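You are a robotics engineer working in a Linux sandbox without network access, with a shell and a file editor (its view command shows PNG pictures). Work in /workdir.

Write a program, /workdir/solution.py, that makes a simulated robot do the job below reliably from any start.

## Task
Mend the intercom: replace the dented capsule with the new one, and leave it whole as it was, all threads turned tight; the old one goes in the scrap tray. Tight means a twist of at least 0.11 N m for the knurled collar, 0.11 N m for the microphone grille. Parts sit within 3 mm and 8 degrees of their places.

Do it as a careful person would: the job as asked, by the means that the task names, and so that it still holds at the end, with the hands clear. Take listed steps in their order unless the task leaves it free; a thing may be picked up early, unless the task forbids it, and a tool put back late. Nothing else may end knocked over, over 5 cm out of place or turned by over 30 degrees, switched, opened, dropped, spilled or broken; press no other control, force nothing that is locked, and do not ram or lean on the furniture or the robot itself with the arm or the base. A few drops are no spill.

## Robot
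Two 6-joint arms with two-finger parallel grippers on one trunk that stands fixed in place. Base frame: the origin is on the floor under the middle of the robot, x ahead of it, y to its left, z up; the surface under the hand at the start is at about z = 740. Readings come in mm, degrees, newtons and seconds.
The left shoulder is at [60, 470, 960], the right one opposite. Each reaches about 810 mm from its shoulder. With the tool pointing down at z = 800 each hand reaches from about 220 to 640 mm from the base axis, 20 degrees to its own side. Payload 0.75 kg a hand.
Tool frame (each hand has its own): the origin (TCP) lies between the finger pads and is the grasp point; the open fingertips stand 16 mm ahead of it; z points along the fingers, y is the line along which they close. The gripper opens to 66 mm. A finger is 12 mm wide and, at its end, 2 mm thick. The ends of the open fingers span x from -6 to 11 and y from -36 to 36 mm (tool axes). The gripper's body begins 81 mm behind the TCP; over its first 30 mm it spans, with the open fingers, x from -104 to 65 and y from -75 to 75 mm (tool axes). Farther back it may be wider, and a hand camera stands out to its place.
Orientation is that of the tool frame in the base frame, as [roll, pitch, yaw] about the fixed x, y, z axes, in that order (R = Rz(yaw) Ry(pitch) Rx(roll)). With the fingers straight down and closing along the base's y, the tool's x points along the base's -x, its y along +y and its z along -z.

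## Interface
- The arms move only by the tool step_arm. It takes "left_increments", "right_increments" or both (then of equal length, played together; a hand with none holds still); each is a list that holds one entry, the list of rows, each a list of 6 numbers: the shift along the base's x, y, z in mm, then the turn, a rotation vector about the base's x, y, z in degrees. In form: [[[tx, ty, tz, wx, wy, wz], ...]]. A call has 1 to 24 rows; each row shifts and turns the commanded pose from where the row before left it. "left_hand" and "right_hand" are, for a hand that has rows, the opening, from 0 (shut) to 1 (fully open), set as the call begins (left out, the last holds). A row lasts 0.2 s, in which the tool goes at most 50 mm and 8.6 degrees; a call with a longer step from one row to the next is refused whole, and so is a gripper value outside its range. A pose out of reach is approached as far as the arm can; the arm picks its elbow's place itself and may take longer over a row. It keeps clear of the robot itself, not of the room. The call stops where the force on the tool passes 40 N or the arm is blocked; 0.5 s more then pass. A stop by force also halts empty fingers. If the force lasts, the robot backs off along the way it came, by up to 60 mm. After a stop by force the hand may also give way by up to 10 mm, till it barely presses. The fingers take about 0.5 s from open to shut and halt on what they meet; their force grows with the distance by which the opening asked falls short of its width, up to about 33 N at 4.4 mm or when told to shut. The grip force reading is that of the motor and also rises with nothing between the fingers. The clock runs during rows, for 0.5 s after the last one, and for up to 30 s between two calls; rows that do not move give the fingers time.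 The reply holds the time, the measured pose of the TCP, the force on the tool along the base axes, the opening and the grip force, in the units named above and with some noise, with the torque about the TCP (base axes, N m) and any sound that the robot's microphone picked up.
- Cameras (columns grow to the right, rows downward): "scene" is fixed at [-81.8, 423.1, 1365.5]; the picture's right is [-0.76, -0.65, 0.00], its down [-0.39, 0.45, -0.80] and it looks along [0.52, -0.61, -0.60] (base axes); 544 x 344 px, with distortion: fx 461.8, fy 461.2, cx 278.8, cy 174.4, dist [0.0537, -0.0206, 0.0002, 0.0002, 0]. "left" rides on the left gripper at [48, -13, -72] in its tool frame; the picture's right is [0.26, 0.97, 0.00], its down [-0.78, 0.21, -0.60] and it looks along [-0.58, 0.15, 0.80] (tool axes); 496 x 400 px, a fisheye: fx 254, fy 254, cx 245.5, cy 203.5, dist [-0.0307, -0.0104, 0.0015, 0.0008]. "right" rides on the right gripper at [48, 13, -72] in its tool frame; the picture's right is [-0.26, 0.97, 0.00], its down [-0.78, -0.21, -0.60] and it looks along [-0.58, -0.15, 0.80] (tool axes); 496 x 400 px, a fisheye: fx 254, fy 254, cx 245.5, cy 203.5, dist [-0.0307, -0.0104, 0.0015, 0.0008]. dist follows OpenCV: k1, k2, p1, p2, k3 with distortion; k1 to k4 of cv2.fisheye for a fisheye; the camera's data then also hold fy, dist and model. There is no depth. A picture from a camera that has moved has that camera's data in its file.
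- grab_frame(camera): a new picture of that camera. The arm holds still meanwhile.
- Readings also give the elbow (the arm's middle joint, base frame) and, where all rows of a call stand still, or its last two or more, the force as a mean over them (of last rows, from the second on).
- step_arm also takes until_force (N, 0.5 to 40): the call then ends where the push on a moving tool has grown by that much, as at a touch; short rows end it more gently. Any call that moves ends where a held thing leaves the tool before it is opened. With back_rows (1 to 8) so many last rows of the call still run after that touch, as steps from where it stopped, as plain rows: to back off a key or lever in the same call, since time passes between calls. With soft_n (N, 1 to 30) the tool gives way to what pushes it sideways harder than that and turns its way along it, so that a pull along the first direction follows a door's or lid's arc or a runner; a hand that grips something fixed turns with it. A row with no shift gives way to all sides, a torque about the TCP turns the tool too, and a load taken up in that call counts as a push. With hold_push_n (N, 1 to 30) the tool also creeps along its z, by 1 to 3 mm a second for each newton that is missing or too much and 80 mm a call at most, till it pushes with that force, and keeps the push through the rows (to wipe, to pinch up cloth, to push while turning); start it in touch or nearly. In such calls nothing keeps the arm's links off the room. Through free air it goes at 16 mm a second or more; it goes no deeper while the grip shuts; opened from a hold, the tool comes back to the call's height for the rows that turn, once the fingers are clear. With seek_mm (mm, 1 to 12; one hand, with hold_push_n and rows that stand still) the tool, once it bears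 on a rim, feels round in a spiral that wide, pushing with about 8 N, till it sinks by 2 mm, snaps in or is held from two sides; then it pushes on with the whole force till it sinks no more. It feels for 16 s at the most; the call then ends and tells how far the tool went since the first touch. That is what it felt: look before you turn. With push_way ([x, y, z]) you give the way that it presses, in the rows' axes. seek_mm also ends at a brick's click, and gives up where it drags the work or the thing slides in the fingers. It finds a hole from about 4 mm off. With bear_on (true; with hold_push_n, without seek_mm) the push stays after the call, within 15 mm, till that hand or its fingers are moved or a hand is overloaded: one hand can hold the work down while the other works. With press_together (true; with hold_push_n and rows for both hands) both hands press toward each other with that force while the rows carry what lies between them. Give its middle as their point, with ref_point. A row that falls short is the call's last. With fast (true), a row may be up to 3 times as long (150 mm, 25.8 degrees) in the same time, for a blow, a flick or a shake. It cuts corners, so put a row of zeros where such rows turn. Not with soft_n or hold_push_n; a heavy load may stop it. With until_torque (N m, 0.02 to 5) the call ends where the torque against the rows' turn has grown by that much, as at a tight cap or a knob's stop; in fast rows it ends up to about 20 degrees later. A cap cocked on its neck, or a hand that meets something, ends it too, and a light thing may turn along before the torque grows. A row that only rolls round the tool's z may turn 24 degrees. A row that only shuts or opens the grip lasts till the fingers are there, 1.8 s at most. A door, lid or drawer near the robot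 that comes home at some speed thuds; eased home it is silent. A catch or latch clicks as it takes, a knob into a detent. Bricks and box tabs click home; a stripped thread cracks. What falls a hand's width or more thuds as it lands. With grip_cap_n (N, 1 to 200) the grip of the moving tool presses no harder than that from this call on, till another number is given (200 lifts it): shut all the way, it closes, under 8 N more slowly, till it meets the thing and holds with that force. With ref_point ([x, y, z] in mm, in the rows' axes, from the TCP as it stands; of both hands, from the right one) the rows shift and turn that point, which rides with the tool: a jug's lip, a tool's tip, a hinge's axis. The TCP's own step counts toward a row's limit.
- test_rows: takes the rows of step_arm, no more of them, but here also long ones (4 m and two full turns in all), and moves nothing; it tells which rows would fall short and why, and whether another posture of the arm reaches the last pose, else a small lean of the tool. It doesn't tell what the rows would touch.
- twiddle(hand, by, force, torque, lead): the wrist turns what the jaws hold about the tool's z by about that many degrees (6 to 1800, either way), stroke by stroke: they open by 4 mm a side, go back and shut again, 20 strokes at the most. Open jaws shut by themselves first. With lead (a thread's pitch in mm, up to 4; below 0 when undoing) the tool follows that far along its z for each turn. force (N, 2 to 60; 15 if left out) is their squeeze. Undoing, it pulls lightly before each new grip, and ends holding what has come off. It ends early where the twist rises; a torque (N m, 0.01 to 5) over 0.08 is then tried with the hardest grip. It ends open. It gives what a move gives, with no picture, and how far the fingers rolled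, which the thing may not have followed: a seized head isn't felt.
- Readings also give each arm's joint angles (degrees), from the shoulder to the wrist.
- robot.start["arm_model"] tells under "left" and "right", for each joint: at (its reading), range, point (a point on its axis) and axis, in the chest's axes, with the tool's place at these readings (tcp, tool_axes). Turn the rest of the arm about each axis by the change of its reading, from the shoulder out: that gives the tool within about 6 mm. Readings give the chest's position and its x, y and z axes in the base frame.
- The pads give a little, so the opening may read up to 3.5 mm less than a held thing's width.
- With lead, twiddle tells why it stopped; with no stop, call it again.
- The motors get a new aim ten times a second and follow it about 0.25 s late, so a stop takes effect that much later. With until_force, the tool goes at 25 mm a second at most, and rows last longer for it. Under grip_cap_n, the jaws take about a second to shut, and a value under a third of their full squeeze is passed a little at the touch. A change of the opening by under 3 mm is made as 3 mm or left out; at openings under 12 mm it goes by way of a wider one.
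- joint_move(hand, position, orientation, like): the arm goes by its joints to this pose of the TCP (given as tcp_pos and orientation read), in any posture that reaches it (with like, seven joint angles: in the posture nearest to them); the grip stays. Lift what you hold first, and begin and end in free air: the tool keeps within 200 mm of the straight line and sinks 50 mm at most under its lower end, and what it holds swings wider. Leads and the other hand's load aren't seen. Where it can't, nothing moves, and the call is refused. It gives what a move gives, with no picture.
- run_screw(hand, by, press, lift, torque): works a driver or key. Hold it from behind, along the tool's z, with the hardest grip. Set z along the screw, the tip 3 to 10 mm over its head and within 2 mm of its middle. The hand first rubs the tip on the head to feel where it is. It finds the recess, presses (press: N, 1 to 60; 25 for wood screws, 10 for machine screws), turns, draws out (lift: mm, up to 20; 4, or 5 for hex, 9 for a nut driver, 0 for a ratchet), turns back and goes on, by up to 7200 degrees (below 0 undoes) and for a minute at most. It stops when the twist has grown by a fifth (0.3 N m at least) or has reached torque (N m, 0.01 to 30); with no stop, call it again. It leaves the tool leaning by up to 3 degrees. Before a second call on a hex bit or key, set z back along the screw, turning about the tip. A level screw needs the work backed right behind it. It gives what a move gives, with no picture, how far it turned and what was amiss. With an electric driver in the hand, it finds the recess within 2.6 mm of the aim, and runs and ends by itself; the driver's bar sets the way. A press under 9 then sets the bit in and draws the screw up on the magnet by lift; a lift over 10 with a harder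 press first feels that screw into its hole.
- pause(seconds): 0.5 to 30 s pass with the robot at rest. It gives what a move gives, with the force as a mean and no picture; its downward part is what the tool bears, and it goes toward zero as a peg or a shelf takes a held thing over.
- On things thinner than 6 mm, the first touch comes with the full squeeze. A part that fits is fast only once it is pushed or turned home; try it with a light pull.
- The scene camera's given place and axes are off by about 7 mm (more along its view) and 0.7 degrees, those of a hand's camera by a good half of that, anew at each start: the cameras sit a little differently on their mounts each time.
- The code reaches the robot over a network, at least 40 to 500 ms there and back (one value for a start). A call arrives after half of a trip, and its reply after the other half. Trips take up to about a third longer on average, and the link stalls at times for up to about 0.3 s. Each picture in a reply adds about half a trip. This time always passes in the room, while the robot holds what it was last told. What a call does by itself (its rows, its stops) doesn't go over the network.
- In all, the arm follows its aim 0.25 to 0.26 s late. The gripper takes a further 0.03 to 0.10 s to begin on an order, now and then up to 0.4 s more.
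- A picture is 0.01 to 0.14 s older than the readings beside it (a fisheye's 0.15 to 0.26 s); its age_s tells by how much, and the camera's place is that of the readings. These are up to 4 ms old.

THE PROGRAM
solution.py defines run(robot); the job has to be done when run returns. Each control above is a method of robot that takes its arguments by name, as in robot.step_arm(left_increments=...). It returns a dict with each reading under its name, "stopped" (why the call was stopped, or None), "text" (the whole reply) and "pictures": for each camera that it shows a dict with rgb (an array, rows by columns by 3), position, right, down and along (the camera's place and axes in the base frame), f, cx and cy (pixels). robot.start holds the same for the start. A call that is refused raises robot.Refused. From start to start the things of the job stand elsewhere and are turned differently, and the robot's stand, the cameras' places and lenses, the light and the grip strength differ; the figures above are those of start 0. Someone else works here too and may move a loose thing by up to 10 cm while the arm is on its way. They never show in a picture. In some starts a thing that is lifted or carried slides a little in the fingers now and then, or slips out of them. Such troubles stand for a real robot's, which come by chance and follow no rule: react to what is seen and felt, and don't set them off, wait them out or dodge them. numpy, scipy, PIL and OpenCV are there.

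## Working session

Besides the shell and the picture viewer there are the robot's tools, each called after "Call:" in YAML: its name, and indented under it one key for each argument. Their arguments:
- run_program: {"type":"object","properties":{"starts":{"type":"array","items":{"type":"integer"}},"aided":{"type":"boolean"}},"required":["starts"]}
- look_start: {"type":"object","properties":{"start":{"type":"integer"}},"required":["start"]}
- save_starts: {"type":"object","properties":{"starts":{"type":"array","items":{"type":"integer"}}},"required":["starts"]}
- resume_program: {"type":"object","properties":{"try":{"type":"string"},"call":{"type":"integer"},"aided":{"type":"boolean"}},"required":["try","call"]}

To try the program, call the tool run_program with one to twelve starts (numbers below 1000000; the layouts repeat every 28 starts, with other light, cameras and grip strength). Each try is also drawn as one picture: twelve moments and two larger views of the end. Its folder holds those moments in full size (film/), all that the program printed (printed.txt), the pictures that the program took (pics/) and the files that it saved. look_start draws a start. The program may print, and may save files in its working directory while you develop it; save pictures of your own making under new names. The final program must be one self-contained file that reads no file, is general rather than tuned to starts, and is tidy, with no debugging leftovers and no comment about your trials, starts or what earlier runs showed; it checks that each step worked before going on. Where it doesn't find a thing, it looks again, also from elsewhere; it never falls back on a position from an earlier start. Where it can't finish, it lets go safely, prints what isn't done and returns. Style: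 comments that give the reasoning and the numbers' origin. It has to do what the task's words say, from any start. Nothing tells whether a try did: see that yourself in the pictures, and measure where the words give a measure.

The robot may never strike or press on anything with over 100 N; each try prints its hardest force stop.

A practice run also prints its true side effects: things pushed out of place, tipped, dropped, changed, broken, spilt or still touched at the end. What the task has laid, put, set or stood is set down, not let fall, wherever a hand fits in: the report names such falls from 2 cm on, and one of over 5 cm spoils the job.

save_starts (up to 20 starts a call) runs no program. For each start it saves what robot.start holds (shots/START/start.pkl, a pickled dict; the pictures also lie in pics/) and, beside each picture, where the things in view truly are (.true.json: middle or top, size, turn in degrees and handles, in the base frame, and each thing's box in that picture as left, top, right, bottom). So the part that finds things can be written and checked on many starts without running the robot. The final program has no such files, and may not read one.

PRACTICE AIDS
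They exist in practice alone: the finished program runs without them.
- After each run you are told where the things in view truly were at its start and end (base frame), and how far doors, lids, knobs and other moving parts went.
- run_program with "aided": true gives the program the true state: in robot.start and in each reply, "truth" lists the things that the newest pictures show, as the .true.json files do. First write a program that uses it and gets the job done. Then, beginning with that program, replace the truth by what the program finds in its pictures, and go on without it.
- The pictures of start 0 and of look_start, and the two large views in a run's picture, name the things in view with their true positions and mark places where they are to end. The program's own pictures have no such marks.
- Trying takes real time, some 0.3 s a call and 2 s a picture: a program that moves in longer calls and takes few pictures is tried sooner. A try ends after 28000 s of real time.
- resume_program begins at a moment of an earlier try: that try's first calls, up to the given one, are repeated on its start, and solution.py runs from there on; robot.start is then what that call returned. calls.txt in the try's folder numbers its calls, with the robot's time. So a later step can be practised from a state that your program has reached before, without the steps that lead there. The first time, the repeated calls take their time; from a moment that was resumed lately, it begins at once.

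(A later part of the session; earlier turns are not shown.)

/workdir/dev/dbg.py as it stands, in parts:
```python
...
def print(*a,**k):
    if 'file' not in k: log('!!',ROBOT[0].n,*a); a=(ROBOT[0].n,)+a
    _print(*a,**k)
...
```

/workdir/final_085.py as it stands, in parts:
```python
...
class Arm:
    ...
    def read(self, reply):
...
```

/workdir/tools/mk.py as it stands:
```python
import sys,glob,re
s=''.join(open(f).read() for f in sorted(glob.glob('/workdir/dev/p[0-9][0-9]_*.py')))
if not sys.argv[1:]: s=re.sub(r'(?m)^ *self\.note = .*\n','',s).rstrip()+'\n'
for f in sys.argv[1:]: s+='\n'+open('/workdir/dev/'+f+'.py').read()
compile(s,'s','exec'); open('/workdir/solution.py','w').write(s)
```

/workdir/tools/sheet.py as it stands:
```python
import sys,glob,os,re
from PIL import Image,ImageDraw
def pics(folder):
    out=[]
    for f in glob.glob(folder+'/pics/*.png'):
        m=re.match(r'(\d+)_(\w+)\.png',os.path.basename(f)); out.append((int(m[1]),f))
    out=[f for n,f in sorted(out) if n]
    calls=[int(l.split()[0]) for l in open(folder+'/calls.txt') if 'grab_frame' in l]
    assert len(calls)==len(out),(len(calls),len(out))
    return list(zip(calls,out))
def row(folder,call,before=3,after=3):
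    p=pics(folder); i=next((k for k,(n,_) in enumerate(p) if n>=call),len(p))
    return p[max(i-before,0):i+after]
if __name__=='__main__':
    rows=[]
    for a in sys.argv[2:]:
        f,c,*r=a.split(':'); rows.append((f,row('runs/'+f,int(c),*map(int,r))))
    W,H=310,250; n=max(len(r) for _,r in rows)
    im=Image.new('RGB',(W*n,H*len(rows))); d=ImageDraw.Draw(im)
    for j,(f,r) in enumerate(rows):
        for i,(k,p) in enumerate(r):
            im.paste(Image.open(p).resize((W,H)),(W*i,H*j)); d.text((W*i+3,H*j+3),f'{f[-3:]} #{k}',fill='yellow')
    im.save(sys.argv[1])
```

```bash
cd /workdir; grep -n "^ROLL" dev/*.py | head -2
cat > solution.py <<'E'
import numpy as np
from scipy.spatial.transform import Rotation
def run(robot):
    z = Rotation.from_euler('xyz', robot.start['right_orientation'], degrees=True).as_matrix()[:, 2]
    def step(deg, n):
        out = [robot.step_arm(right_increments=[[[0, 0, 0, *np.round(z * deg, 2).tolist()]]])]
        out += [robot.step_arm(right_increments=[[[0] * 6]]) for _ in range(n - 1)]
        return np.mean([o['right_torque'][2] for o in out])
    print('width', robot.start['right_gripper_width'], 'j6', robot.start['right_joint angles'][-1], 'twist as left %.2f' % step(0, 8))
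    print('undoing', ' '.join('%.2f' % step(-4, 3) for _ in range(16)))
E
```

```text
dev/p30_arm.py:4:ROLL = 160.                     # the last joint's range, less a margin of 15 degrees
```

Call:
resume_program:
  try: "085_start277"
  call: 713

```text
start 277: the program ran to its end; ended at 987 s after 56 calls; force stops 0; side effects: wj collar is still touched; picture: runs/086_start277/film.png
truly, at the start (base frame, mm): intercom microphone middle [382.0, -225.0, 778.0], turned -54.0 degrees; new capsule middle [363.0, -384.0, 752.0], turned -97.0 degrees; microphone grille middle [382.0, -225.0, 831.0], turned -54.0 degrees; scrap tray top [365.0, -41.0, 744.0], turned -86.0 degrees; scrap tray middle [365.0, -41.0, 751.0], turned -86.0 degrees; capsule board middle [431.0, -406.0, 748.0], turned -99.0 degrees; intercom leaflet middle [619.0, -180.0, 873.0], turned -84.0 degrees; t-shirt middle [548.0, 255.0, 751.0], its own corners (two of the hem, then the upper outer ends) [[705.0, 301.0, 749.0], [705.0, 209.0, 750.0], [603.0, 155.0, 750.0], [603.0, 356.0, 750.0]], the middle of its top edge [731.0, 255.0, 742.0], 29% lying open
truly, at the end (base frame, mm): intercom microphone middle [381.0, -225.0, 778.0], turned -53.0 degrees; pop filter middle [393.0, -502.0, 751.0], turned -95.0 degrees; new capsule middle [381.0, -225.0, 825.0], turned 51.0 degrees; knurled collar middle [381.0, -225.0, 818.0], turned 60.0 degrees; microphone grille middle [276.0, -154.0, 768.0], turned 42.0 degrees; dented capsule middle [455.0, -576.0, 756.0], turned -106.0 degrees; scrap tray top [365.0, -41.0, 744.0], turned -86.0 degrees; scrap tray middle [365.0, -41.0, 751.0], turned -86.0 degrees; capsule board middle [431.0, -406.0, 748.0], turned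 -99.0 degrees; intercom leaflet middle [619.0, -180.0, 873.0], turned -84.0 degrees
width 34.4 j6 -84.2 twist as left 0.37
undoing -0.14 -0.25 -0.25 -0.21 -0.17 -0.14 -0.12 -0.05 -0.10 -0.11 -0.08 -0.07 -0.07 -0.08 -0.08 -0.05
```

```bash
cd /workdir; wc -l solution.py final_085.py; cmp final_085.py runs/085_start286/solution.py && echo "backup = file of run 085"
```

```text
    10 solution.py
  2007 final_085.py
  2017 total
backup = file of run 085
```

Call:
resume_program:
  try: "085_start277"
  call: 1002

```text
start 277: the program ran to its end; ended at 1365 s after 56 calls; force stops 0; side effects: wj grille is still touched; picture: runs/087_start277/film.png
truly, at the start (base frame, mm): intercom microphone middle [382.0, -225.0, 778.0], turned -54.0 degrees; new capsule middle [363.0, -384.0, 752.0], turned -97.0 degrees; microphone grille middle [382.0, -225.0, 831.0], turned -54.0 degrees; scrap tray top [365.0, -41.0, 744.0], turned -86.0 degrees; scrap tray middle [365.0, -41.0, 751.0], turned -86.0 degrees; capsule board middle [431.0, -406.0, 748.0], turned -99.0 degrees; intercom leaflet middle [619.0, -180.0, 873.0], turned -84.0 degrees; t-shirt middle [548.0, 255.0, 751.0], its own corners (two of the hem, then the upper outer ends) [[705.0, 301.0, 749.0], [705.0, 209.0, 750.0], [603.0, 155.0, 750.0], [603.0, 356.0, 750.0]], the middle of its top edge [731.0, 255.0, 742.0], 29% lying open
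truly, at the end (base frame, mm): intercom microphone middle [381.0, -225.0, 778.0], turned -53.0 degrees; microphone grille middle [381.0, -225.0, 831.0], turned 83.0 degrees; dented capsule middle [455.0, -576.0, 756.0], turned -106.0 degrees; scrap tray top [365.0, -41.0, 744.0], turned -86.0 degrees; scrap tray middle [365.0, -41.0, 751.0], turned -86.0 degrees; capsule board middle [431.0, -406.0, 748.0], turned -99.0 degrees; intercom leaflet middle [619.0, -180.0, 873.0], turned -84.0 degrees
width 47.7 j6 -78.9 twist as left 0.38
undoing -0.14 -0.27 -0.28 -0.24 -0.20 -0.15 -0.14 -0.11 -0.10 -0.08 -0.06 -0.04 -0.07 -0.07 -0.07 -0.07
```

Call:
resume_program:
  try: "085_start278"
  call: 637

```text
start 278: the program ran to its end; ended at 1123 s after 56 calls; force stops 0; side effects: wj collar is still touched; picture: runs/088_start278/film.png
truly, at the start (base frame, mm): intercom microphone middle [347.0, 4.0, 778.0], turned -168.0 degrees; new capsule middle [392.0, -170.0, 763.0], turned 8.0 degrees; microphone grille middle [347.0, 4.0, 831.0], turned -168.0 degrees; scrap tray top [375.0, 229.0, 744.0], turned -105.0 degrees; scrap tray middle [375.0, 229.0, 751.0], turned -105.0 degrees; capsule board middle [425.0, -202.0, 748.0], turned -88.0 degrees; intercom leaflet middle [611.0, -88.0, 873.0], turned -96.0 degrees; t-shirt middle [548.0, 455.0, 751.0], its own corners (two of the hem, then the upper outer ends) [[705.0, 501.0, 749.0], [705.0, 409.0, 750.0], [603.0, 355.0, 750.0], [603.0, 556.0, 750.0]], the middle of its top edge [731.0, 455.0, 742.0], 29% lying open
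truly, at the end (base frame, mm): intercom microphone middle [346.0, -1.0, 778.0], turned -170.0 degrees; pop filter middle [292.0, -232.0, 751.0], turned 179.0 degrees; new capsule middle [346.0, -1.0, 825.0], turned 25.0 degrees; knurled collar middle [346.0, -1.0, 818.0], turned -39.0 degrees; microphone grille middle [277.0, -141.0, 768.0], turned -91.0 degrees; dented capsule middle [380.0, -383.0, 755.0], turned 146.0 degrees; scrap tray top [375.0, 229.0, 744.0], turned -105.0 degrees; capsule board middle [426.0, -202.0, 748.0], turned -88.0 degrees; scrap tray middle [375.0, 229.0, 751.0], turned -105.0 degrees; intercom leaflet middle [611.0, -88.0, 873.0], turned -96.0 degrees; t-shirt middle [548.0, 455.0, 751.0], its own corners (two of the hem, then the upper outer ends) [[705.0, 501.0, 749.0], [705.0, 409.0, 750.0], [603.0, 355.0, 750.0], [603.0, 556.0, 750.0]], the middle of its top edge [731.0, 455.0, 742.0], 29% lying open
width 34.6 j6 -23.8 twist as left 0.39
undoing 0.00 -0.19 -0.26 -0.24 -0.21 -0.16 -0.15 -0.10 -0.06 -0.04 -0.07 -0.06 -0.07 -0.06 -0.09 -0.08
```

Call:
resume_program:
  try: "085_start278"
  call: 889

```text
start 278: the program ran to its end; ended at 1480 s after 56 calls; force stops 0; side effects: wj grille is still touched; picture: runs/089_start278/film.png
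truly, at the start (base frame, mm): intercom microphone middle [347.0, 4.0, 778.0], turned -168.0 degrees; new capsule middle [392.0, -170.0, 763.0], turned 8.0 degrees; microphone grille middle [347.0, 4.0, 831.0], turned -168.0 degrees; scrap tray top [375.0, 229.0, 744.0], turned -105.0 degrees; scrap tray middle [375.0, 229.0, 751.0], turned -105.0 degrees; capsule board middle [425.0, -202.0, 748.0], turned -88.0 degrees; intercom leaflet middle [611.0, -88.0, 873.0], turned -96.0 degrees; t-shirt middle [548.0, 455.0, 751.0], its own corners (two of the hem, then the upper outer ends) [[705.0, 501.0, 749.0], [705.0, 409.0, 750.0], [603.0, 355.0, 750.0], [603.0, 556.0, 750.0]], the middle of its top edge [731.0, 455.0, 742.0], 29% lying open
truly, at the end (base frame, mm): intercom microphone middle [346.0, -1.0, 778.0], turned -170.0 degrees; new capsule middle [346.0, -1.0, 825.0], turned 25.0 degrees; knurled collar middle [346.0, -1.0, 818.0], turned -95.0 degrees; microphone grille middle [346.0, -1.0, 831.0], turned -39.0 degrees; dented capsule middle [380.0, -383.0, 755.0], turned 146.0 degrees; scrap tray top [375.0, 229.0, 744.0], turned -105.0 degrees; capsule board middle [426.0, -202.0, 748.0], turned -88.0 degrees; scrap tray middle [375.0, 229.0, 751.0], turned -105.0 degrees; intercom leaflet middle [611.0, -88.0, 873.0], turned -96.0 degrees; t-shirt middle [548.0, 455.0, 751.0], its own corners (two of the hem, then the upper outer ends) [[705.0, 501.0, 749.0], [705.0, 409.0, 750.0], [603.0, 355.0, 750.0], [603.0, 556.0, 750.0]], the middle of its top edge [731.0, 455.0, 742.0], 29% lying open
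width 47.7 j6 -81.7 twist as left 0.23
undoing -0.21 -0.23 -0.20 -0.15 -0.16 -0.07 -0.08 -0.05 -0.07 -0.06 -0.06 -0.05 -0.08 -0.06 -0.07 -0.05
```

Call:
resume_program:
  try: "085_start281"
  call: 541

```text
start 281: the program ran to its end; ended at 837 s after 56 calls; force stops 0; side effects: wj collar is still touched; picture: runs/090_start281/film.png
truly, at the start (base frame, mm): intercom microphone middle [366.0, -116.0, 778.0], turned -90.0 degrees; new capsule middle [405.0, -291.0, 764.0], turned 58.0 degrees; microphone grille middle [366.0, -116.0, 831.0], turned -90.0 degrees; scrap tray top [431.0, 114.0, 744.0], turned -68.0 degrees; scrap tray middle [431.0, 114.0, 751.0], turned -68.0 degrees; capsule board middle [411.0, -267.0, 748.0], turned -102.0 degrees; intercom leaflet middle [675.0, -35.0, 873.0], turned -103.0 degrees
truly, at the end (base frame, mm): intercom microphone middle [367.0, -117.0, 778.0], turned -90.0 degrees; pop filter middle [272.0, -200.0, 751.0], turned -178.0 degrees; new capsule middle [367.0, -117.0, 825.0], turned 80.0 degrees; knurled collar middle [367.0, -117.0, 818.0], turned 51.0 degrees; microphone grille middle [302.0, -4.0, 768.0], turned -23.0 degrees; dented capsule middle [483.0, -381.0, 755.0], turned -127.0 degrees; scrap tray top [431.0, 114.0, 744.0], turned -68.0 degrees; capsule board middle [411.0, -267.0, 748.0], turned -102.0 degrees; scrap tray middle [431.0, 114.0, 751.0], turned -68.0 degrees; intercom leaflet middle [675.0, -35.0, 873.0], turned -103.0 degrees
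width 34.5 j6 -91.3 twist as left 0.25
undoing -0.18 -0.28 -0.28 -0.23 -0.19 -0.12 -0.14 -0.14 -0.09 -0.09 -0.09 -0.08 -0.03 -0.10 -0.03 -0.08
```

Call:
resume_program:
  try: "085_start281"
  call: 777

```text
start 281: the program ran to its end; ended at 1137 s after 56 calls; force stops 0; side effects: wj grille is still touched; picture: runs/091_start281/film.png
truly, at the start (base frame, mm): intercom microphone middle [366.0, -116.0, 778.0], turned -90.0 degrees; new capsule middle [405.0, -291.0, 764.0], turned 58.0 degrees; microphone grille middle [366.0, -116.0, 831.0], turned -90.0 degrees; scrap tray top [431.0, 114.0, 744.0], turned -68.0 degrees; scrap tray middle [431.0, 114.0, 751.0], turned -68.0 degrees; capsule board middle [411.0, -267.0, 748.0], turned -102.0 degrees; intercom leaflet middle [675.0, -35.0, 873.0], turned -103.0 degrees
truly, at the end (base frame, mm): intercom microphone middle [367.0, -117.0, 778.0], turned -90.0 degrees; pop filter middle [367.0, -116.0, 838.0], turned 104.0 degrees; new capsule middle [367.0, -117.0, 825.0], turned 80.0 degrees; knurled collar middle [367.0, -117.0, 818.0], turned -9.0 degrees; microphone grille middle [367.0, -117.0, 831.0], turned 19.0 degrees; dented capsule middle [483.0, -381.0, 755.0], turned -127.0 degrees; scrap tray top [431.0, 114.0, 744.0], turned -68.0 degrees; capsule board middle [411.0, -267.0, 748.0], turned -102.0 degrees; scrap tray middle [431.0, 114.0, 751.0], turned -68.0 degrees; intercom leaflet middle [675.0, -35.0, 873.0], turned -103.0 degrees
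width 47.8 j6 -58.9 twist as left 0.64
undoing 0.08 -0.17 -0.29 -0.25 -0.21 -0.19 -0.15 -0.12 -0.10 -0.10 -0.08 -0.02 -0.02 -0.04 -0.10 -0.07
```

Call:
resume_program:
  try: "085_start279"
  call: 578

```text
start 279: the program ran to its end; ended at 954 s after 56 calls; force stops 0; side effects: wj collar is still touched; picture: runs/092_start279/film.png
truly, at the start (base frame, mm): intercom microphone middle [360.0, -211.0, 778.0], turned -12.0 degrees; new capsule middle [395.0, -360.0, 763.0], turned 140.0 degrees; microphone grille middle [360.0, -211.0, 831.0], turned -12.0 degrees; scrap tray top [380.0, 18.0, 744.0], turned -103.0 degrees; scrap tray middle [380.0, 18.0, 751.0], turned -103.0 degrees; capsule board middle [424.0, -361.0, 748.0], turned -111.0 degrees; intercom leaflet middle [629.0, -87.0, 873.0], turned -84.0 degrees
truly, at the end (base frame, mm): intercom microphone middle [359.0, -212.0, 778.0], turned 158.0 degrees; pop filter middle [269.0, -135.0, 751.0], turned 94.0 degrees; new capsule middle [359.0, -212.0, 825.0], turned 165.0 degrees; knurled collar middle [359.0, -212.0, 818.0], turned 86.0 degrees; microphone grille middle [407.0, -106.0, 768.0], turned 104.0 degrees; dented capsule middle [518.0, -425.0, 755.0], turned 93.0 degrees; scrap tray top [380.0, 18.0, 744.0], turned -103.0 degrees; capsule board middle [424.0, -362.0, 748.0], turned -111.0 degrees; scrap tray middle [380.0, 18.0, 751.0], turned -103.0 degrees; intercom leaflet middle [629.0, -87.0, 873.0], turned -84.0 degrees; t-shirt middle [548.0, 305.0, 751.0], its own corners (two of the hem, then the upper outer ends) [[705.0, 351.0, 749.0], [705.0, 259.0, 750.0], [603.0, 205.0, 750.0], [603.0, 406.0, 750.0]], the middle of its top edge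 [731.0, 305.0, 742.0], 29% lying open
width 34.3 j6 -76.3 twist as left 0.20
undoing -0.26 -0.27 -0.27 -0.19 -0.16 -0.14 -0.10 -0.11 -0.12 -0.11 -0.09 -0.11 -0.09 -0.11 -0.11 -0.08
```

Call:
resume_program:
  try: "085_start279"
  call: 822

```text
start 279: the program ran to its end; ended at 1273 s after 56 calls; force stops 0; side effects: wj grille is still touched; picture: runs/093_start279/film.png
truly, at the start (base frame, mm): intercom microphone middle [360.0, -211.0, 778.0], turned -12.0 degrees; new capsule middle [395.0, -360.0, 763.0], turned 140.0 degrees; microphone grille middle [360.0, -211.0, 831.0], turned -12.0 degrees; scrap tray top [380.0, 18.0, 744.0], turned -103.0 degrees; scrap tray middle [380.0, 18.0, 751.0], turned -103.0 degrees; capsule board middle [424.0, -361.0, 748.0], turned -111.0 degrees; intercom leaflet middle [629.0, -87.0, 873.0], turned -84.0 degrees
truly, at the end (base frame, mm): intercom microphone middle [359.0, -212.0, 778.0], turned 158.0 degrees; pop filter middle [359.0, -213.0, 839.0], turned 3.0 degrees; microphone grille middle [359.0, -212.0, 831.0], turned 135.0 degrees; dented capsule middle [518.0, -425.0, 755.0], turned 93.0 degrees; scrap tray top [380.0, 18.0, 744.0], turned -103.0 degrees; capsule board middle [424.0, -362.0, 748.0], turned -111.0 degrees; scrap tray middle [380.0, 18.0, 751.0], turned -103.0 degrees; intercom leaflet middle [629.0, -87.0, 873.0], turned -84.0 degrees; t-shirt middle [548.0, 305.0, 751.0], its own corners (two of the hem, then the upper outer ends) [[705.0, 351.0, 749.0], [705.0, 259.0, 750.0], [603.0, 205.0, 750.0], [603.0, 406.0, 750.0]], the middle of its top edge [731.0, 305.0, 742.0], 29% lying open
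width 48.8 j6 -94.8 twist as left 0.35
undoing -0.13 -0.09 -0.24 -0.28 -0.25 -0.21 -0.18 -0.17 -0.08 -0.08 -0.08 -0.05 -0.09 -0.08 -0.10 -0.07
```

Call:
resume_program:
  try: "085_start280"
  call: 559

```text
start 280: the program ran to its end; ended at 928 s after 56 calls; force stops 0; side effects: wj collar is still touched; picture: runs/094_start280/film.png
truly, at the start (base frame, mm): intercom microphone middle [346.0, -49.0, 778.0], turned -62.0 degrees; new capsule middle [436.0, -285.0, 763.0], turned -135.0 degrees; microphone grille middle [346.0, -49.0, 831.0], turned -62.0 degrees; scrap tray top [438.0, 122.0, 744.0], turned -115.0 degrees; scrap tray middle [438.0, 122.0, 751.0], turned -115.0 degrees; capsule board middle [421.0, -257.0, 748.0], turned -81.0 degrees; intercom leaflet middle [638.0, -56.0, 873.0], turned -92.0 degrees
truly, at the end (base frame, mm): intercom microphone middle [345.0, -52.0, 778.0], turned -59.0 degrees; pop filter middle [349.0, -167.0, 751.0], turned 171.0 degrees; new capsule middle [345.0, -52.0, 825.0], turned -108.0 degrees; knurled collar middle [344.0, -52.0, 818.0], turned 58.0 degrees; microphone grille middle [439.0, -122.0, 768.0], turned -101.0 degrees; dented capsule middle [320.0, -256.0, 755.0], turned -75.0 degrees; scrap tray top [438.0, 122.0, 744.0], turned -115.0 degrees; scrap tray middle [438.0, 122.0, 751.0], turned -115.0 degrees; capsule board middle [420.0, -256.0, 748.0], turned -81.0 degrees; intercom leaflet middle [638.0, -56.0, 873.0], turned -92.0 degrees
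width 34.6 j6 -93.6 twist as left 0.41
undoing 0.03 -0.16 -0.24 -0.24 -0.19 -0.15 -0.12 -0.13 -0.07 -0.06 -0.03 -0.06 -0.05 -0.05 -0.06 -0.06
```

Call:
resume_program:
  try: "085_start280"
  call: 798

```text
start 280: the program ran to its end; ended at 1250 s after 56 calls; force stops 0; side effects: wj grille is still touched; picture: runs/095_start280/film.png
truly, at the start (base frame, mm): intercom microphone middle [346.0, -49.0, 778.0], turned -62.0 degrees; new capsule middle [436.0, -285.0, 763.0], turned -135.0 degrees; microphone grille middle [346.0, -49.0, 831.0], turned -62.0 degrees; scrap tray top [438.0, 122.0, 744.0], turned -115.0 degrees; scrap tray middle [438.0, 122.0, 751.0], turned -115.0 degrees; capsule board middle [421.0, -257.0, 748.0], turned -81.0 degrees; intercom leaflet middle [638.0, -56.0, 873.0], turned -92.0 degrees
truly, at the end (base frame, mm): intercom microphone middle [345.0, -52.0, 778.0], turned -59.0 degrees; pop filter middle [344.0, -52.0, 838.0], turned -56.0 degrees; new capsule middle [345.0, -52.0, 825.0], turned -108.0 degrees; knurled collar middle [345.0, -52.0, 818.0], turned 4.0 degrees; microphone grille middle [345.0, -52.0, 831.0], turned 35.0 degrees; dented capsule middle [320.0, -256.0, 755.0], turned -75.0 degrees; scrap tray top [438.0, 122.0, 744.0], turned -115.0 degrees; scrap tray middle [438.0, 122.0, 751.0], turned -115.0 degrees; capsule board middle [420.0, -256.0, 748.0], turned -81.0 degrees; intercom leaflet middle [638.0, -56.0, 873.0], turned -92.0 degrees
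width 47.6 j6 -71.4 twist as left 0.33
undoing -0.20 -0.26 -0.25 -0.21 -0.16 -0.08 -0.06 -0.04 -0.07 -0.06 -0.05 -0.05 -0.08 -0.07 -0.07 -0.06
```

Call:
resume_program:
  try: "085_start282"
  call: 648

```text
start 282: the program ran to its end; ended at 1157 s after 56 calls; force stops 0; side effects: wj collar is still touched; picture: runs/096_start282/film.png
truly, at the start (base frame, mm): intercom microphone middle [323.0, -152.0, 778.0], turned -114.0 degrees; new capsule middle [387.0, -310.0, 763.0], turned -118.0 degrees; microphone grille middle [323.0, -152.0, 831.0], turned -114.0 degrees; scrap tray top [368.0, 77.0, 744.0], turned -74.0 degrees; scrap tray middle [368.0, 77.0, 751.0], turned -74.0 degrees; capsule board middle [415.0, -342.0, 748.0], turned -81.0 degrees; intercom leaflet middle [623.0, -176.0, 873.0], turned -79.0 degrees; t-shirt middle [548.0, 305.0, 751.0], its own corners (two of the hem, then the upper outer ends) [[705.0, 351.0, 749.0], [705.0, 259.0, 750.0], [603.0, 205.0, 750.0], [603.0, 406.0, 750.0]], the middle of its top edge [731.0, 305.0, 742.0], 29% lying open
truly, at the end (base frame, mm): intercom microphone middle [322.0, -155.0, 778.0], turned -115.0 degrees; pop filter middle [407.0, -442.0, 751.0], turned -157.0 degrees; new capsule middle [322.0, -155.0, 825.0], turned -89.0 degrees; knurled collar middle [322.0, -155.0, 818.0], turned -27.0 degrees; microphone grille middle [392.0, -62.0, 768.0], turned -39.0 degrees; dented capsule middle [425.0, -224.0, 755.0], turned -131.0 degrees; scrap tray top [368.0, 77.0, 744.0], turned -74.0 degrees; capsule board middle [416.0, -343.0, 748.0], turned -81.0 degrees; scrap tray middle [368.0, 77.0, 751.0], turned -74.0 degrees; intercom leaflet middle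 [623.0, -176.0, 873.0], turned -79.0 degrees; t-shirt middle [548.0, 305.0, 751.0], its own corners (two of the hem, then the upper outer ends) [[705.0, 351.0, 749.0], [705.0, 259.0, 750.0], [603.0, 205.0, 750.0], [603.0, 406.0, 750.0]], the middle of its top edge [731.0, 305.0, 742.0], 29% lying open
width 34.3 j6 -75.6 twist as left 0.31
undoing -0.22 -0.23 -0.21 -0.22 -0.13 -0.17 -0.05 -0.10 -0.02 -0.11 -0.10 -0.04 -0.09 -0.10 -0.05 -0.06
```

Call:
resume_program:
  try: "085_start282"
  call: 898

```text
start 282: the program ran to its end; ended at 1532 s after 56 calls; force stops 0; side effects: wj grille is still touched; picture: runs/097_start282/film.png
truly, at the start (base frame, mm): intercom microphone middle [323.0, -152.0, 778.0], turned -114.0 degrees; new capsule middle [387.0, -310.0, 763.0], turned -118.0 degrees; microphone grille middle [323.0, -152.0, 831.0], turned -114.0 degrees; scrap tray top [368.0, 77.0, 744.0], turned -74.0 degrees; scrap tray middle [368.0, 77.0, 751.0], turned -74.0 degrees; capsule board middle [415.0, -342.0, 748.0], turned -81.0 degrees; intercom leaflet middle [623.0, -176.0, 873.0], turned -79.0 degrees; t-shirt middle [548.0, 305.0, 751.0], its own corners (two of the hem, then the upper outer ends) [[705.0, 351.0, 749.0], [705.0, 259.0, 750.0], [603.0, 205.0, 750.0], [603.0, 406.0, 750.0]], the middle of its top edge [731.0, 305.0, 742.0], 29% lying open
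truly, at the end (base frame, mm): intercom microphone middle [321.0, -157.0, 778.0], turned -111.0 degrees; microphone grille middle [321.0, -157.0, 831.0], turned 2.0 degrees; dented capsule middle [425.0, -224.0, 755.0], turned -131.0 degrees; scrap tray top [368.0, 77.0, 744.0], turned -74.0 degrees; capsule board middle [416.0, -343.0, 748.0], turned -81.0 degrees; scrap tray middle [368.0, 77.0, 751.0], turned -74.0 degrees; intercom leaflet middle [623.0, -176.0, 873.0], turned -79.0 degrees; t-shirt middle [548.0, 305.0, 751.0], its own corners (two of the hem, then the upper outer ends) [[705.0, 351.0, 749.0], [705.0, 259.0, 750.0], [603.0, 205.0, 750.0], [603.0, 406.0, 750.0]], the middle of its top edge [731.0, 305.0, 742.0], 29% lying open
width 47.6 j6 -74.3 twist as left 0.42
undoing -0.13 -0.28 -0.28 -0.24 -0.18 -0.15 -0.11 -0.09 -0.06 -0.05 -0.08 -0.07 -0.04 -0.06 -0.05 -0.06
```

Call:
resume_program:
  try: "085_start283"
  call: 537

```text
start 283: the program ran to its end; ended at 881 s after 56 calls; force stops 0; side effects: wj collar is still touched; picture: runs/098_start283/film.png
truly, at the start (base frame, mm): intercom microphone middle [353.0, -125.0, 778.0], turned -112.0 degrees; new capsule middle [449.0, -303.0, 763.0], turned 119.0 degrees; microphone grille middle [353.0, -125.0, 831.0], turned -112.0 degrees; scrap tray top [433.0, 108.0, 744.0], turned -87.0 degrees; scrap tray middle [433.0, 108.0, 751.0], turned -87.0 degrees; capsule board middle [406.0, -295.0, 748.0], turned -64.0 degrees; intercom leaflet middle [621.0, -153.0, 873.0], turned -86.0 degrees
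truly, at the end (base frame, mm): intercom microphone middle [354.0, -126.0, 778.0], turned -113.0 degrees; pop filter middle [411.0, -396.0, 751.0], turned -150.0 degrees; new capsule middle [354.0, -126.0, 825.0], turned 158.0 degrees; knurled collar middle [354.0, -126.0, 818.0], turned 26.0 degrees; microphone grille middle [305.0, -20.0, 768.0], turned 46.0 degrees; scrap tray top [433.0, 108.0, 744.0], turned -87.0 degrees; capsule board middle [405.0, -295.0, 748.0], turned -64.0 degrees; intercom leaflet middle [621.0, -153.0, 873.0], turned -86.0 degrees; scrap tray middle [433.0, 108.0, 751.0], turned -87.0 degrees; t-shirt middle [548.0, 355.0, 751.0], its own corners (two of the hem, then the upper outer ends) [[705.0, 401.0, 749.0], [705.0, 309.0, 750.0], [603.0, 255.0, 750.0], [603.0, 456.0, 750.0]], the middle of its top edge [731.0, 355.0, 742.0], 29% lying open
width 34.8 j6 -92.4 twist as left 0.45
undoing 0.03 -0.16 -0.21 -0.23 -0.20 -0.19 -0.14 -0.12 -0.09 -0.06 -0.07 -0.04 -0.03 -0.06 -0.03 -0.04
```

Call:
resume_program:
  try: "085_start283"
  call: 774

```text
start 283: the program ran to its end; ended at 1190 s after 56 calls; force stops 0; side effects: wj grille is still touched; picture: runs/099_start283/film.png
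truly, at the start (base frame, mm): intercom microphone middle [353.0, -125.0, 778.0], turned -112.0 degrees; new capsule middle [449.0, -303.0, 763.0], turned 119.0 degrees; microphone grille middle [353.0, -125.0, 831.0], turned -112.0 degrees; scrap tray top [433.0, 108.0, 744.0], turned -87.0 degrees; scrap tray middle [433.0, 108.0, 751.0], turned -87.0 degrees; capsule board middle [406.0, -295.0, 748.0], turned -64.0 degrees; intercom leaflet middle [621.0, -153.0, 873.0], turned -86.0 degrees
truly, at the end (base frame, mm): intercom microphone middle [354.0, -126.0, 778.0], turned -113.0 degrees; new capsule middle [354.0, -126.0, 825.0], turned 158.0 degrees; knurled collar middle [354.0, -126.0, 818.0], turned -28.0 degrees; microphone grille middle [354.0, -126.0, 831.0], turned 34.0 degrees; dented capsule middle [305.0, -230.0, 755.0], turned -118.0 degrees; scrap tray top [433.0, 108.0, 744.0], turned -87.0 degrees; capsule board middle [405.0, -295.0, 748.0], turned -64.0 degrees; intercom leaflet middle [621.0, -153.0, 873.0], turned -86.0 degrees; scrap tray middle [433.0, 108.0, 751.0], turned -87.0 degrees; t-shirt middle [548.0, 355.0, 751.0], its own corners (two of the hem, then the upper outer ends) [[705.0, 401.0, 749.0], [705.0, 309.0, 750.0], [603.0, 255.0, 750.0], [603.0, 456.0, 750.0]], the middle of its top edge [731.0, 355.0, 742.0], 29% lying open
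width 47.5 j6 -68.8 twist as left 0.40
undoing -0.15 -0.26 -0.22 -0.23 -0.16 -0.13 -0.06 -0.08 -0.08 -0.06 -0.03 -0.05 -0.08 -0.04 -0.07 -0.06
```

Call:
resume_program:
  try: "085_start284"
  call: 606

```text
start 284: the program ran to its end; ended at 957 s after 56 calls; force stops 0; side effects: wj collar is still touched; picture: runs/100_start284/film.png
truly, at the start (base frame, mm): intercom microphone middle [388.0, -207.0, 778.0], turned -109.0 degrees; new capsule middle [372.0, -431.0, 752.0], turned 176.0 degrees; microphone grille middle [388.0, -207.0, 831.0], turned -109.0 degrees; scrap tray top [414.0, 4.0, 744.0], turned -117.0 degrees; scrap tray middle [414.0, 4.0, 751.0], turned -117.0 degrees; intercom leaflet middle [621.0, -125.0, 873.0], turned -85.0 degrees; capsule board middle [402.0, -359.0, 748.0], turned -99.0 degrees; t-shirt middle [548.0, 305.0, 751.0], its own corners (two of the hem, then the upper outer ends) [[705.0, 350.0, 749.0], [705.0, 258.0, 750.0], [603.0, 205.0, 750.0], [603.0, 406.0, 750.0]], the middle of its top edge [731.0, 305.0, 742.0], 29% lying open
truly, at the end (base frame, mm): intercom microphone middle [388.0, -208.0, 778.0], turned -110.0 degrees; pop filter middle [300.0, -60.0, 751.0], turned -89.0 degrees; new capsule middle [388.0, -208.0, 825.0], turned -39.0 degrees; knurled collar middle [388.0, -208.0, 818.0], turned 21.0 degrees; microphone grille middle [287.0, -147.0, 768.0], turned 80.0 degrees; dented capsule middle [545.0, -501.0, 755.0], turned -151.0 degrees; scrap tray top [414.0, 4.0, 744.0], turned -117.0 degrees; capsule board middle [402.0, -359.0, 748.0], turned -99.0 degrees; scrap tray middle [414.0, 4.0, 751.0], turned -117.0 degrees; intercom leaflet middle [621.0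, -125.0, 873.0], turned -85.0 degrees; t-shirt middle [548.0, 305.0, 751.0], its own corners (two of the hem, then the upper outer ends) [[705.0, 350.0, 749.0], [705.0, 258.0, 750.0], [603.0, 205.0, 750.0], [603.0, 406.0, 750.0]], the middle of its top edge [731.0, 305.0, 742.0], 29% lying open
width 34.5 j6 -100.7 twist as left 0.40
undoing -0.03 -0.24 -0.24 -0.26 -0.20 -0.13 -0.20 -0.19 -0.07 -0.13 -0.03 -0.11 -0.03 -0.06 -0.13 -0.08
```

Call:
resume_program:
  try: "085_start284"
  call: 848

```text
start 284: the program ran to its end; ended at 1268 s after 56 calls; force stops 0; side effects: wj grille is still touched; picture: runs/101_start284/film.png
truly, at the start (base frame, mm): intercom microphone middle [388.0, -207.0, 778.0], turned -109.0 degrees; new capsule middle [372.0, -431.0, 752.0], turned 176.0 degrees; microphone grille middle [388.0, -207.0, 831.0], turned -109.0 degrees; scrap tray top [414.0, 4.0, 744.0], turned -117.0 degrees; scrap tray middle [414.0, 4.0, 751.0], turned -117.0 degrees; intercom leaflet middle [621.0, -125.0, 873.0], turned -85.0 degrees; capsule board middle [402.0, -359.0, 748.0], turned -99.0 degrees; t-shirt middle [548.0, 305.0, 751.0], its own corners (two of the hem, then the upper outer ends) [[705.0, 350.0, 749.0], [705.0, 258.0, 750.0], [603.0, 205.0, 750.0], [603.0, 406.0, 750.0]], the middle of its top edge [731.0, 305.0, 742.0], 29% lying open
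truly, at the end (base frame, mm): intercom microphone middle [388.0, -208.0, 778.0], turned -110.0 degrees; pop filter middle [388.0, -208.0, 838.0], turned -109.0 degrees; microphone grille middle [388.0, -208.0, 831.0], turned 35.0 degrees; dented capsule middle [545.0, -501.0, 755.0], turned -151.0 degrees; scrap tray top [414.0, 4.0, 744.0], turned -117.0 degrees; capsule board middle [402.0, -359.0, 748.0], turned -99.0 degrees; scrap tray middle [414.0, 4.0, 751.0], turned -117.0 degrees; intercom leaflet middle [621.0, -125.0, 873.0], turned -85.0 degrees; t-shirt middle [548.0, 305.0, 751.0], its own corners (two of the hem, then the upper outer ends) [[705.0, 350.0, 749.0], [705.0, 258.0, 750.0], [603.0, 205.0, 750.0], [603.0, 406.0, 750.0]], the middle of its top edge [731.0, 305.0, 742.0], 29% lying open
width 47.5 j6 -83.3 twist as left 0.21
undoing -0.23 -0.30 -0.28 -0.25 -0.19 -0.17 -0.17 -0.13 -0.07 -0.14 -0.13 -0.12 -0.09 -0.11 -0.11 -0.09
```

Call:
resume_program:
  try: "085_start285"
  call: 713

```text
start 285: the program ran to its end; ended at 1404 s after 56 calls; force stops 0; side effects: wj collar is still touched; picture: runs/102_start285/film.png
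truly, at the start (base frame, mm): intercom microphone middle [362.0, -67.0, 778.0], turned -66.0 degrees; new capsule middle [533.0, -323.0, 752.0], turned 55.0 degrees; microphone grille middle [362.0, -67.0, 831.0], turned -66.0 degrees; scrap tray top [428.0, 132.0, 744.0], turned -100.0 degrees; scrap tray middle [428.0, 132.0, 751.0], turned -100.0 degrees; capsule board middle [458.0, -310.0, 748.0], turned -95.0 degrees; intercom leaflet middle [647.0, -157.0, 873.0], turned -91.0 degrees; t-shirt middle [598.0, 355.0, 751.0], its own corners (two of the hem, then the upper outer ends) [[755.0, 400.0, 749.0], [755.0, 308.0, 750.0], [653.0, 255.0, 750.0], [653.0, 456.0, 750.0]], the middle of its top edge [781.0, 355.0, 742.0], 29% lying open
truly, at the end (base frame, mm): intercom microphone middle [362.0, -69.0, 778.0], turned -64.0 degrees; pop filter middle [351.0, -264.0, 751.0], turned -83.0 degrees; new capsule middle [362.0, -69.0, 825.0], turned -82.0 degrees; knurled collar middle [362.0, -69.0, 818.0], turned 47.0 degrees; microphone grille middle [394.0, -189.0, 768.0], turned -28.0 degrees; dented capsule middle [426.0, -454.0, 755.0], turned -115.0 degrees; scrap tray top [428.0, 132.0, 744.0], turned -100.0 degrees; scrap tray middle [428.0, 132.0, 751.0], turned -100.0 degrees; capsule board middle [458.0, -310.0, 748.0], turned -95.0 degrees; intercom leaflet middle [647.0, -157.0, 873.0], turned -91.0 degrees
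width 35.0 j6 -82.2 twist as left 0.24
undoing 0.00 -0.13 -0.19 -0.17 -0.09 -0.12 -0.06 -0.05 -0.02 -0.04 -0.05 -0.03 0.01 -0.03 -0.00 -0.06
```

Call:
resume_program:
  try: "085_start285"
  call: 953

```text
start 285: the program ran to its end; ended at 1820 s after 56 calls; force stops 0; side effects: wj grille is still touched; picture: runs/103_start285/film.png
truly, at the start (base frame, mm): intercom microphone middle [362.0, -67.0, 778.0], turned -66.0 degrees; new capsule middle [533.0, -323.0, 752.0], turned 55.0 degrees; microphone grille middle [362.0, -67.0, 831.0], turned -66.0 degrees; scrap tray top [428.0, 132.0, 744.0], turned -100.0 degrees; scrap tray middle [428.0, 132.0, 751.0], turned -100.0 degrees; capsule board middle [458.0, -310.0, 748.0], turned -95.0 degrees; intercom leaflet middle [647.0, -157.0, 873.0], turned -91.0 degrees; t-shirt middle [598.0, 355.0, 751.0], its own corners (two of the hem, then the upper outer ends) [[755.0, 400.0, 749.0], [755.0, 308.0, 750.0], [653.0, 255.0, 750.0], [653.0, 456.0, 750.0]], the middle of its top edge [781.0, 355.0, 742.0], 29% lying open
truly, at the end (base frame, mm): intercom microphone middle [362.0, -69.0, 778.0], turned -64.0 degrees; pop filter middle [362.0, -69.0, 839.0], turned -83.0 degrees; new capsule middle [362.0, -69.0, 825.0], turned -82.0 degrees; knurled collar middle [362.0, -69.0, 818.0], turned -7.0 degrees; microphone grille middle [362.0, -69.0, 831.0], turned 43.0 degrees; dented capsule middle [426.0, -454.0, 755.0], turned -115.0 degrees; scrap tray top [428.0, 132.0, 744.0], turned -100.0 degrees; scrap tray middle [428.0, 132.0, 751.0], turned -100.0 degrees; capsule board middle [458.0, -310.0, 748.0], turned -95.0 degrees; intercom leaflet middle [647.0,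 -157.0, 873.0], turned -91.0 degrees
width 47.5 j6 -78.1 twist as left 0.25
undoing -0.21 -0.22 -0.19 -0.19 -0.14 -0.10 -0.06 -0.05 -0.03 -0.06 -0.04 -0.04 -0.03 -0.03 -0.03 -0.06
```

Call:
resume_program:
  try: "085_start286"
  call: 819

```text
start 286: the program ran to its end; ended at 1502 s after 56 calls; force stops 0; side effects: wj collar is still touched; picture: runs/104_start286/film.png
truly, at the start (base frame, mm): intercom microphone middle [334.0, -69.0, 778.0], turned -96.0 degrees; new capsule middle [375.0, -189.0, 752.0], turned 1.0 degrees; microphone grille middle [334.0, -69.0, 831.0], turned -96.0 degrees; scrap tray top [371.0, 122.0, 744.0], turned -83.0 degrees; scrap tray middle [371.0, 122.0, 751.0], turned -83.0 degrees; capsule board middle [397.0, -263.0, 748.0], turned -79.0 degrees; intercom leaflet middle [614.0, -12.0, 873.0], turned -99.0 degrees; t-shirt middle [548.0, 405.0, 751.0], its own corners (two of the hem, then the upper outer ends) [[705.0, 450.0, 749.0], [705.0, 358.0, 750.0], [603.0, 305.0, 750.0], [603.0, 506.0, 750.0]], the middle of its top edge [731.0, 405.0, 742.0], 29% lying open
truly, at the end (base frame, mm): intercom microphone middle [334.0, -70.0, 778.0], turned -96.0 degrees; pop filter middle [425.0, -354.0, 751.0], turned -134.0 degrees; new capsule middle [334.0, -70.0, 825.0], turned 71.0 degrees; knurled collar middle [334.0, -70.0, 818.0], turned 22.0 degrees; microphone grille middle [260.0, -174.0, 768.0], turned -112.0 degrees; scrap tray top [371.0, 122.0, 744.0], turned -83.0 degrees; scrap tray middle [371.0, 122.0, 751.0], turned -83.0 degrees; capsule board middle [397.0, -263.0, 748.0], turned -79.0 degrees; intercom leaflet middle [614.0, -12.0, 873.0], turned -99.0 degrees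; t-shirt middle [548.0, 405.0, 751.0], its own corners (two of the hem, then the upper outer ends) [[705.0, 450.0, 749.0], [705.0, 358.0, 750.0], [603.0, 305.0, 750.0], [603.0, 506.0, 750.0]], the middle of its top edge [731.0, 405.0, 742.0], 29% lying open
width 34.4 j6 -84.3 twist as left 0.39
undoing -0.15 -0.25 -0.25 -0.27 -0.20 -0.19 -0.16 -0.13 -0.10 -0.08 -0.11 -0.07 -0.10 -0.11 -0.06 -0.09
```

Call:
resume_program:
  try: "085_start286"
  call: 1070

```text
start 286: the program ran to its end; ended at 1926 s after 56 calls; force stops 0; side effects: wj grille is still touched; picture: runs/105_start286/film.png
truly, at the start (base frame, mm): intercom microphone middle [334.0, -69.0, 778.0], turned -96.0 degrees; new capsule middle [375.0, -189.0, 752.0], turned 1.0 degrees; microphone grille middle [334.0, -69.0, 831.0], turned -96.0 degrees; scrap tray top [371.0, 122.0, 744.0], turned -83.0 degrees; scrap tray middle [371.0, 122.0, 751.0], turned -83.0 degrees; capsule board middle [397.0, -263.0, 748.0], turned -79.0 degrees; intercom leaflet middle [614.0, -12.0, 873.0], turned -99.0 degrees; t-shirt middle [548.0, 405.0, 751.0], its own corners (two of the hem, then the upper outer ends) [[705.0, 450.0, 749.0], [705.0, 358.0, 750.0], [603.0, 305.0, 750.0], [603.0, 506.0, 750.0]], the middle of its top edge [731.0, 405.0, 742.0], 29% lying open
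truly, at the end (base frame, mm): intercom microphone middle [333.0, -70.0, 778.0], turned -96.0 degrees; new capsule middle [333.0, -70.0, 825.0], turned 71.0 degrees; knurled collar middle [333.0, -70.0, 818.0], turned -36.0 degrees; microphone grille middle [333.0, -70.0, 831.0], turned -128.0 degrees; scrap tray top [371.0, 122.0, 744.0], turned -83.0 degrees; scrap tray middle [371.0, 122.0, 751.0], turned -83.0 degrees; capsule board middle [397.0, -263.0, 748.0], turned -79.0 degrees; intercom leaflet middle [614.0, -12.0, 873.0], turned -99.0 degrees; t-shirt middle [548.0, 405.0, 751.0], its own corners (two of the hem, then the upper outer ends) [[705.0, 450.0, 749.0], [705.0, 358.0, 750.0], [603.0, 305.0, 750.0], [603.0, 506.0, 750.0]], the middle of its top edge [731.0, 405.0, 742.0], 29% lying open
width 47.5 j6 -85.9 twist as left 0.45
undoing -0.06 -0.28 -0.28 -0.18 -0.18 -0.17 -0.13 -0.09 -0.08 -0.09 -0.08 -0.08 -0.08 -0.07 -0.12 -0.08
```

Call:
resume_program:
  try: "085_start275"
  call: 570

```text
start 275: the program ran to its end; ended at 1119 s after 56 calls; force stops 0; side effects: wj collar is still touched; picture: runs/106_start275/film.png
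truly, at the start (base frame, mm): intercom microphone middle [460.0, -42.0, 778.0], turned -112.0 degrees; new capsule middle [435.0, -236.0, 763.0], turned -37.0 degrees; microphone grille middle [460.0, -42.0, 831.0], turned -112.0 degrees; scrap tray top [472.0, 158.0, 744.0], turned -107.0 degrees; scrap tray middle [472.0, 158.0, 751.0], turned -107.0 degrees; capsule board middle [419.0, -265.0, 748.0], turned -78.0 degrees; intercom leaflet middle [663.0, -25.0, 873.0], turned -92.0 degrees; t-shirt middle [598.0, 405.0, 751.0], its own corners (two of the hem, then the upper outer ends) [[755.0, 451.0, 749.0], [755.0, 359.0, 750.0], [653.0, 305.0, 750.0], [653.0, 506.0, 750.0]], the middle of its top edge [781.0, 405.0, 742.0], 29% lying open
truly, at the end (base frame, mm): intercom microphone middle [437.0, -73.0, 778.0], turned -117.0 degrees; pop filter middle [307.0, -129.0, 751.0], turned -73.0 degrees; new capsule middle [437.0, -73.0, 825.0], turned -19.0 degrees; knurled collar middle [437.0, -73.0, 818.0], turned 11.0 degrees; microphone grille middle [321.0, -26.0, 768.0], turned 72.0 degrees; dented capsule middle [382.0, -174.0, 756.0], turned -120.0 degrees; scrap tray top [472.0, 158.0, 744.0], turned -107.0 degrees; capsule board middle [418.0, -265.0, 748.0], turned -79.0 degrees; intercom leaflet middle [663.0, -25.0, 873.0], turned -92.0 degrees; scrap tray middle [472.0, 158.0, 751.0], turned -107.0 degrees
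width 34.6 j6 -81.7 twist as left 0.30
undoing -0.18 -0.21 -0.23 -0.17 -0.15 -0.10 -0.08 -0.06 -0.05 -0.02 -0.05 -0.04 -0.02 -0.06 -0.03 -0.06
```

Call:
resume_program:
  try: "085_start275"
  call: 814

```text
start 275: the program ran to its end; ended at 1506 s after 56 calls; force stops 0; side effects: wj grille is still touched; picture: runs/107_start275/film.png
truly, at the start (base frame, mm): intercom microphone middle [460.0, -42.0, 778.0], turned -112.0 degrees; new capsule middle [435.0, -236.0, 763.0], turned -37.0 degrees; microphone grille middle [460.0, -42.0, 831.0], turned -112.0 degrees; scrap tray top [472.0, 158.0, 744.0], turned -107.0 degrees; scrap tray middle [472.0, 158.0, 751.0], turned -107.0 degrees; capsule board middle [419.0, -265.0, 748.0], turned -78.0 degrees; intercom leaflet middle [663.0, -25.0, 873.0], turned -92.0 degrees; t-shirt middle [598.0, 405.0, 751.0], its own corners (two of the hem, then the upper outer ends) [[755.0, 451.0, 749.0], [755.0, 359.0, 750.0], [653.0, 305.0, 750.0], [653.0, 506.0, 750.0]], the middle of its top edge [781.0, 405.0, 742.0], 29% lying open
truly, at the end (base frame, mm): intercom microphone middle [437.0, -74.0, 778.0], turned -117.0 degrees; pop filter middle [436.0, -74.0, 838.0], turned -123.0 degrees; knurled collar middle [437.0, -74.0, 818.0], turned -48.0 degrees; microphone grille middle [437.0, -74.0, 831.0], turned 106.0 degrees; dented capsule middle [382.0, -174.0, 756.0], turned -120.0 degrees; scrap tray top [472.0, 158.0, 744.0], turned -107.0 degrees; capsule board middle [418.0, -265.0, 748.0], turned -79.0 degrees; intercom leaflet middle [663.0, -25.0, 873.0], turned -92.0 degrees; scrap tray middle [472.0, 158.0, 751.0], turned -107.0 degrees
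width 47.9 j6 -85.1 twist as left 0.25
undoing -0.21 -0.19 -0.19 -0.15 -0.14 -0.09 -0.01 -0.04 -0.03 -0.07 -0.05 -0.01 -0.03 -0.06 -0.05 -0.05
```

Call:
resume_program:
  try: "085_start276"
  call: 685

```text
start 276: the program ran to its end; ended at 1063 s after 56 calls; force stops 0; side effects: wj collar is still touched; picture: runs/108_start276/film.png
truly, at the start (base frame, mm): intercom microphone middle [325.0, -116.0, 778.0], turned -129.0 degrees; new capsule middle [397.0, -287.0, 752.0], turned -148.0 degrees; microphone grille middle [325.0, -116.0, 831.0], turned -129.0 degrees; scrap tray top [389.0, 59.0, 744.0], turned -108.0 degrees; scrap tray middle [389.0, 59.0, 751.0], turned -108.0 degrees; capsule board middle [394.0, -363.0, 748.0], turned -85.0 degrees; t-shirt middle [548.0, 305.0, 751.0], its own corners (two of the hem, then the upper outer ends) [[705.0, 351.0, 749.0], [705.0, 259.0, 750.0], [603.0, 205.0, 750.0], [603.0, 406.0, 750.0]], the middle of its top edge [731.0, 305.0, 742.0], 29% lying open; intercom leaflet middle [601.0, -175.0, 873.0], turned -87.0 degrees
truly, at the end (base frame, mm): intercom microphone middle [325.0, -117.0, 778.0], turned -129.0 degrees; pop filter middle [319.0, -264.0, 751.0], turned -173.0 degrees; new capsule middle [325.0, -117.0, 825.0], turned 141.0 degrees; knurled collar middle [325.0, -117.0, 818.0], turned -15.0 degrees; microphone grille middle [395.0, -222.0, 768.0], turned -74.0 degrees; dented capsule middle [395.0, -545.0, 755.0], turned 165.0 degrees; scrap tray top [389.0, 59.0, 744.0], turned -108.0 degrees; scrap tray middle [389.0, 59.0, 751.0], turned -108.0 degrees; capsule board middle [394.0, -363.0, 748.0], turned -85.0 degrees; intercom leaflet middle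 [601.0, -175.0, 873.0], turned -87.0 degrees; t-shirt middle [548.0, 305.0, 751.0], its own corners (two of the hem, then the upper outer ends) [[705.0, 351.0, 749.0], [705.0, 259.0, 750.0], [603.0, 205.0, 750.0], [603.0, 406.0, 750.0]], the middle of its top edge [731.0, 305.0, 742.0], 29% lying open
width 34.3 j6 -81.3 twist as left 0.23
undoing -0.13 -0.31 -0.28 -0.25 -0.23 -0.21 -0.15 -0.13 -0.07 -0.12 -0.10 -0.10 -0.08 -0.09 -0.12 -0.07
```

Call:
resume_program:
  try: "085_start276"
  call: 913

```text
start 276: the program ran to its end; ended at 1360 s after 56 calls; force stops 0; side effects: wj grille is still touched; picture: runs/109_start276/film.png
truly, at the start (base frame, mm): intercom microphone middle [325.0, -116.0, 778.0], turned -129.0 degrees; new capsule middle [397.0, -287.0, 752.0], turned -148.0 degrees; microphone grille middle [325.0, -116.0, 831.0], turned -129.0 degrees; scrap tray top [389.0, 59.0, 744.0], turned -108.0 degrees; scrap tray middle [389.0, 59.0, 751.0], turned -108.0 degrees; capsule board middle [394.0, -363.0, 748.0], turned -85.0 degrees; t-shirt middle [548.0, 305.0, 751.0], its own corners (two of the hem, then the upper outer ends) [[705.0, 351.0, 749.0], [705.0, 259.0, 750.0], [603.0, 205.0, 750.0], [603.0, 406.0, 750.0]], the middle of its top edge [731.0, 305.0, 742.0], 29% lying open; intercom leaflet middle [601.0, -175.0, 873.0], turned -87.0 degrees
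truly, at the end (base frame, mm): intercom microphone middle [325.0, -117.0, 778.0], turned -129.0 degrees; pop filter middle [325.0, -118.0, 838.0], turned -146.0 degrees; new capsule middle [325.0, -117.0, 825.0], turned 141.0 degrees; knurled collar middle [325.0, -117.0, 818.0], turned -73.0 degrees; microphone grille middle [325.0, -117.0, 831.0], turned -12.0 degrees; dented capsule middle [395.0, -545.0, 755.0], turned 165.0 degrees; scrap tray top [389.0, 59.0, 744.0], turned -108.0 degrees; scrap tray middle [389.0, 59.0, 751.0], turned -108.0 degrees; capsule board middle [394.0, -363.0, 748.0], turned -85.0 degrees; intercom leaflet middle [601.0, -175.0, 873.0], turned -87.0 degrees; t-shirt middle [548.0, 305.0, 751.0], its own corners (two of the hem, then the upper outer ends) [[705.0, 351.0, 749.0], [705.0, 259.0, 750.0], [603.0, 205.0, 750.0], [603.0, 406.0, 750.0]], the middle of its top edge [731.0, 305.0, 742.0], 29% lying open
width 47.5 j6 -82.0 twist as left 0.26
undoing -0.23 -0.24 -0.28 -0.18 -0.23 -0.10 -0.12 -0.05 -0.05 -0.07 -0.08 -0.05 -0.10 -0.11 -0.11 -0.09
```

```bash
cd /workdir; cp final_085.py solution.py; cmp solution.py runs/085_start286/solution.py && echo "solution.py = file of run 085"; wc -l solution.py; python3 -c "import ast;ast.parse(open('solution.py').read());print('parses')"; python3 tools/sheet.py /tmp/w/a.png 085_start279:202:0:6 085_start279:222:0:6 085_start279:250:0:6 085_start279:275:0:6
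```

```text
solution.py = file of run 085
2007 solution.py
parses
```

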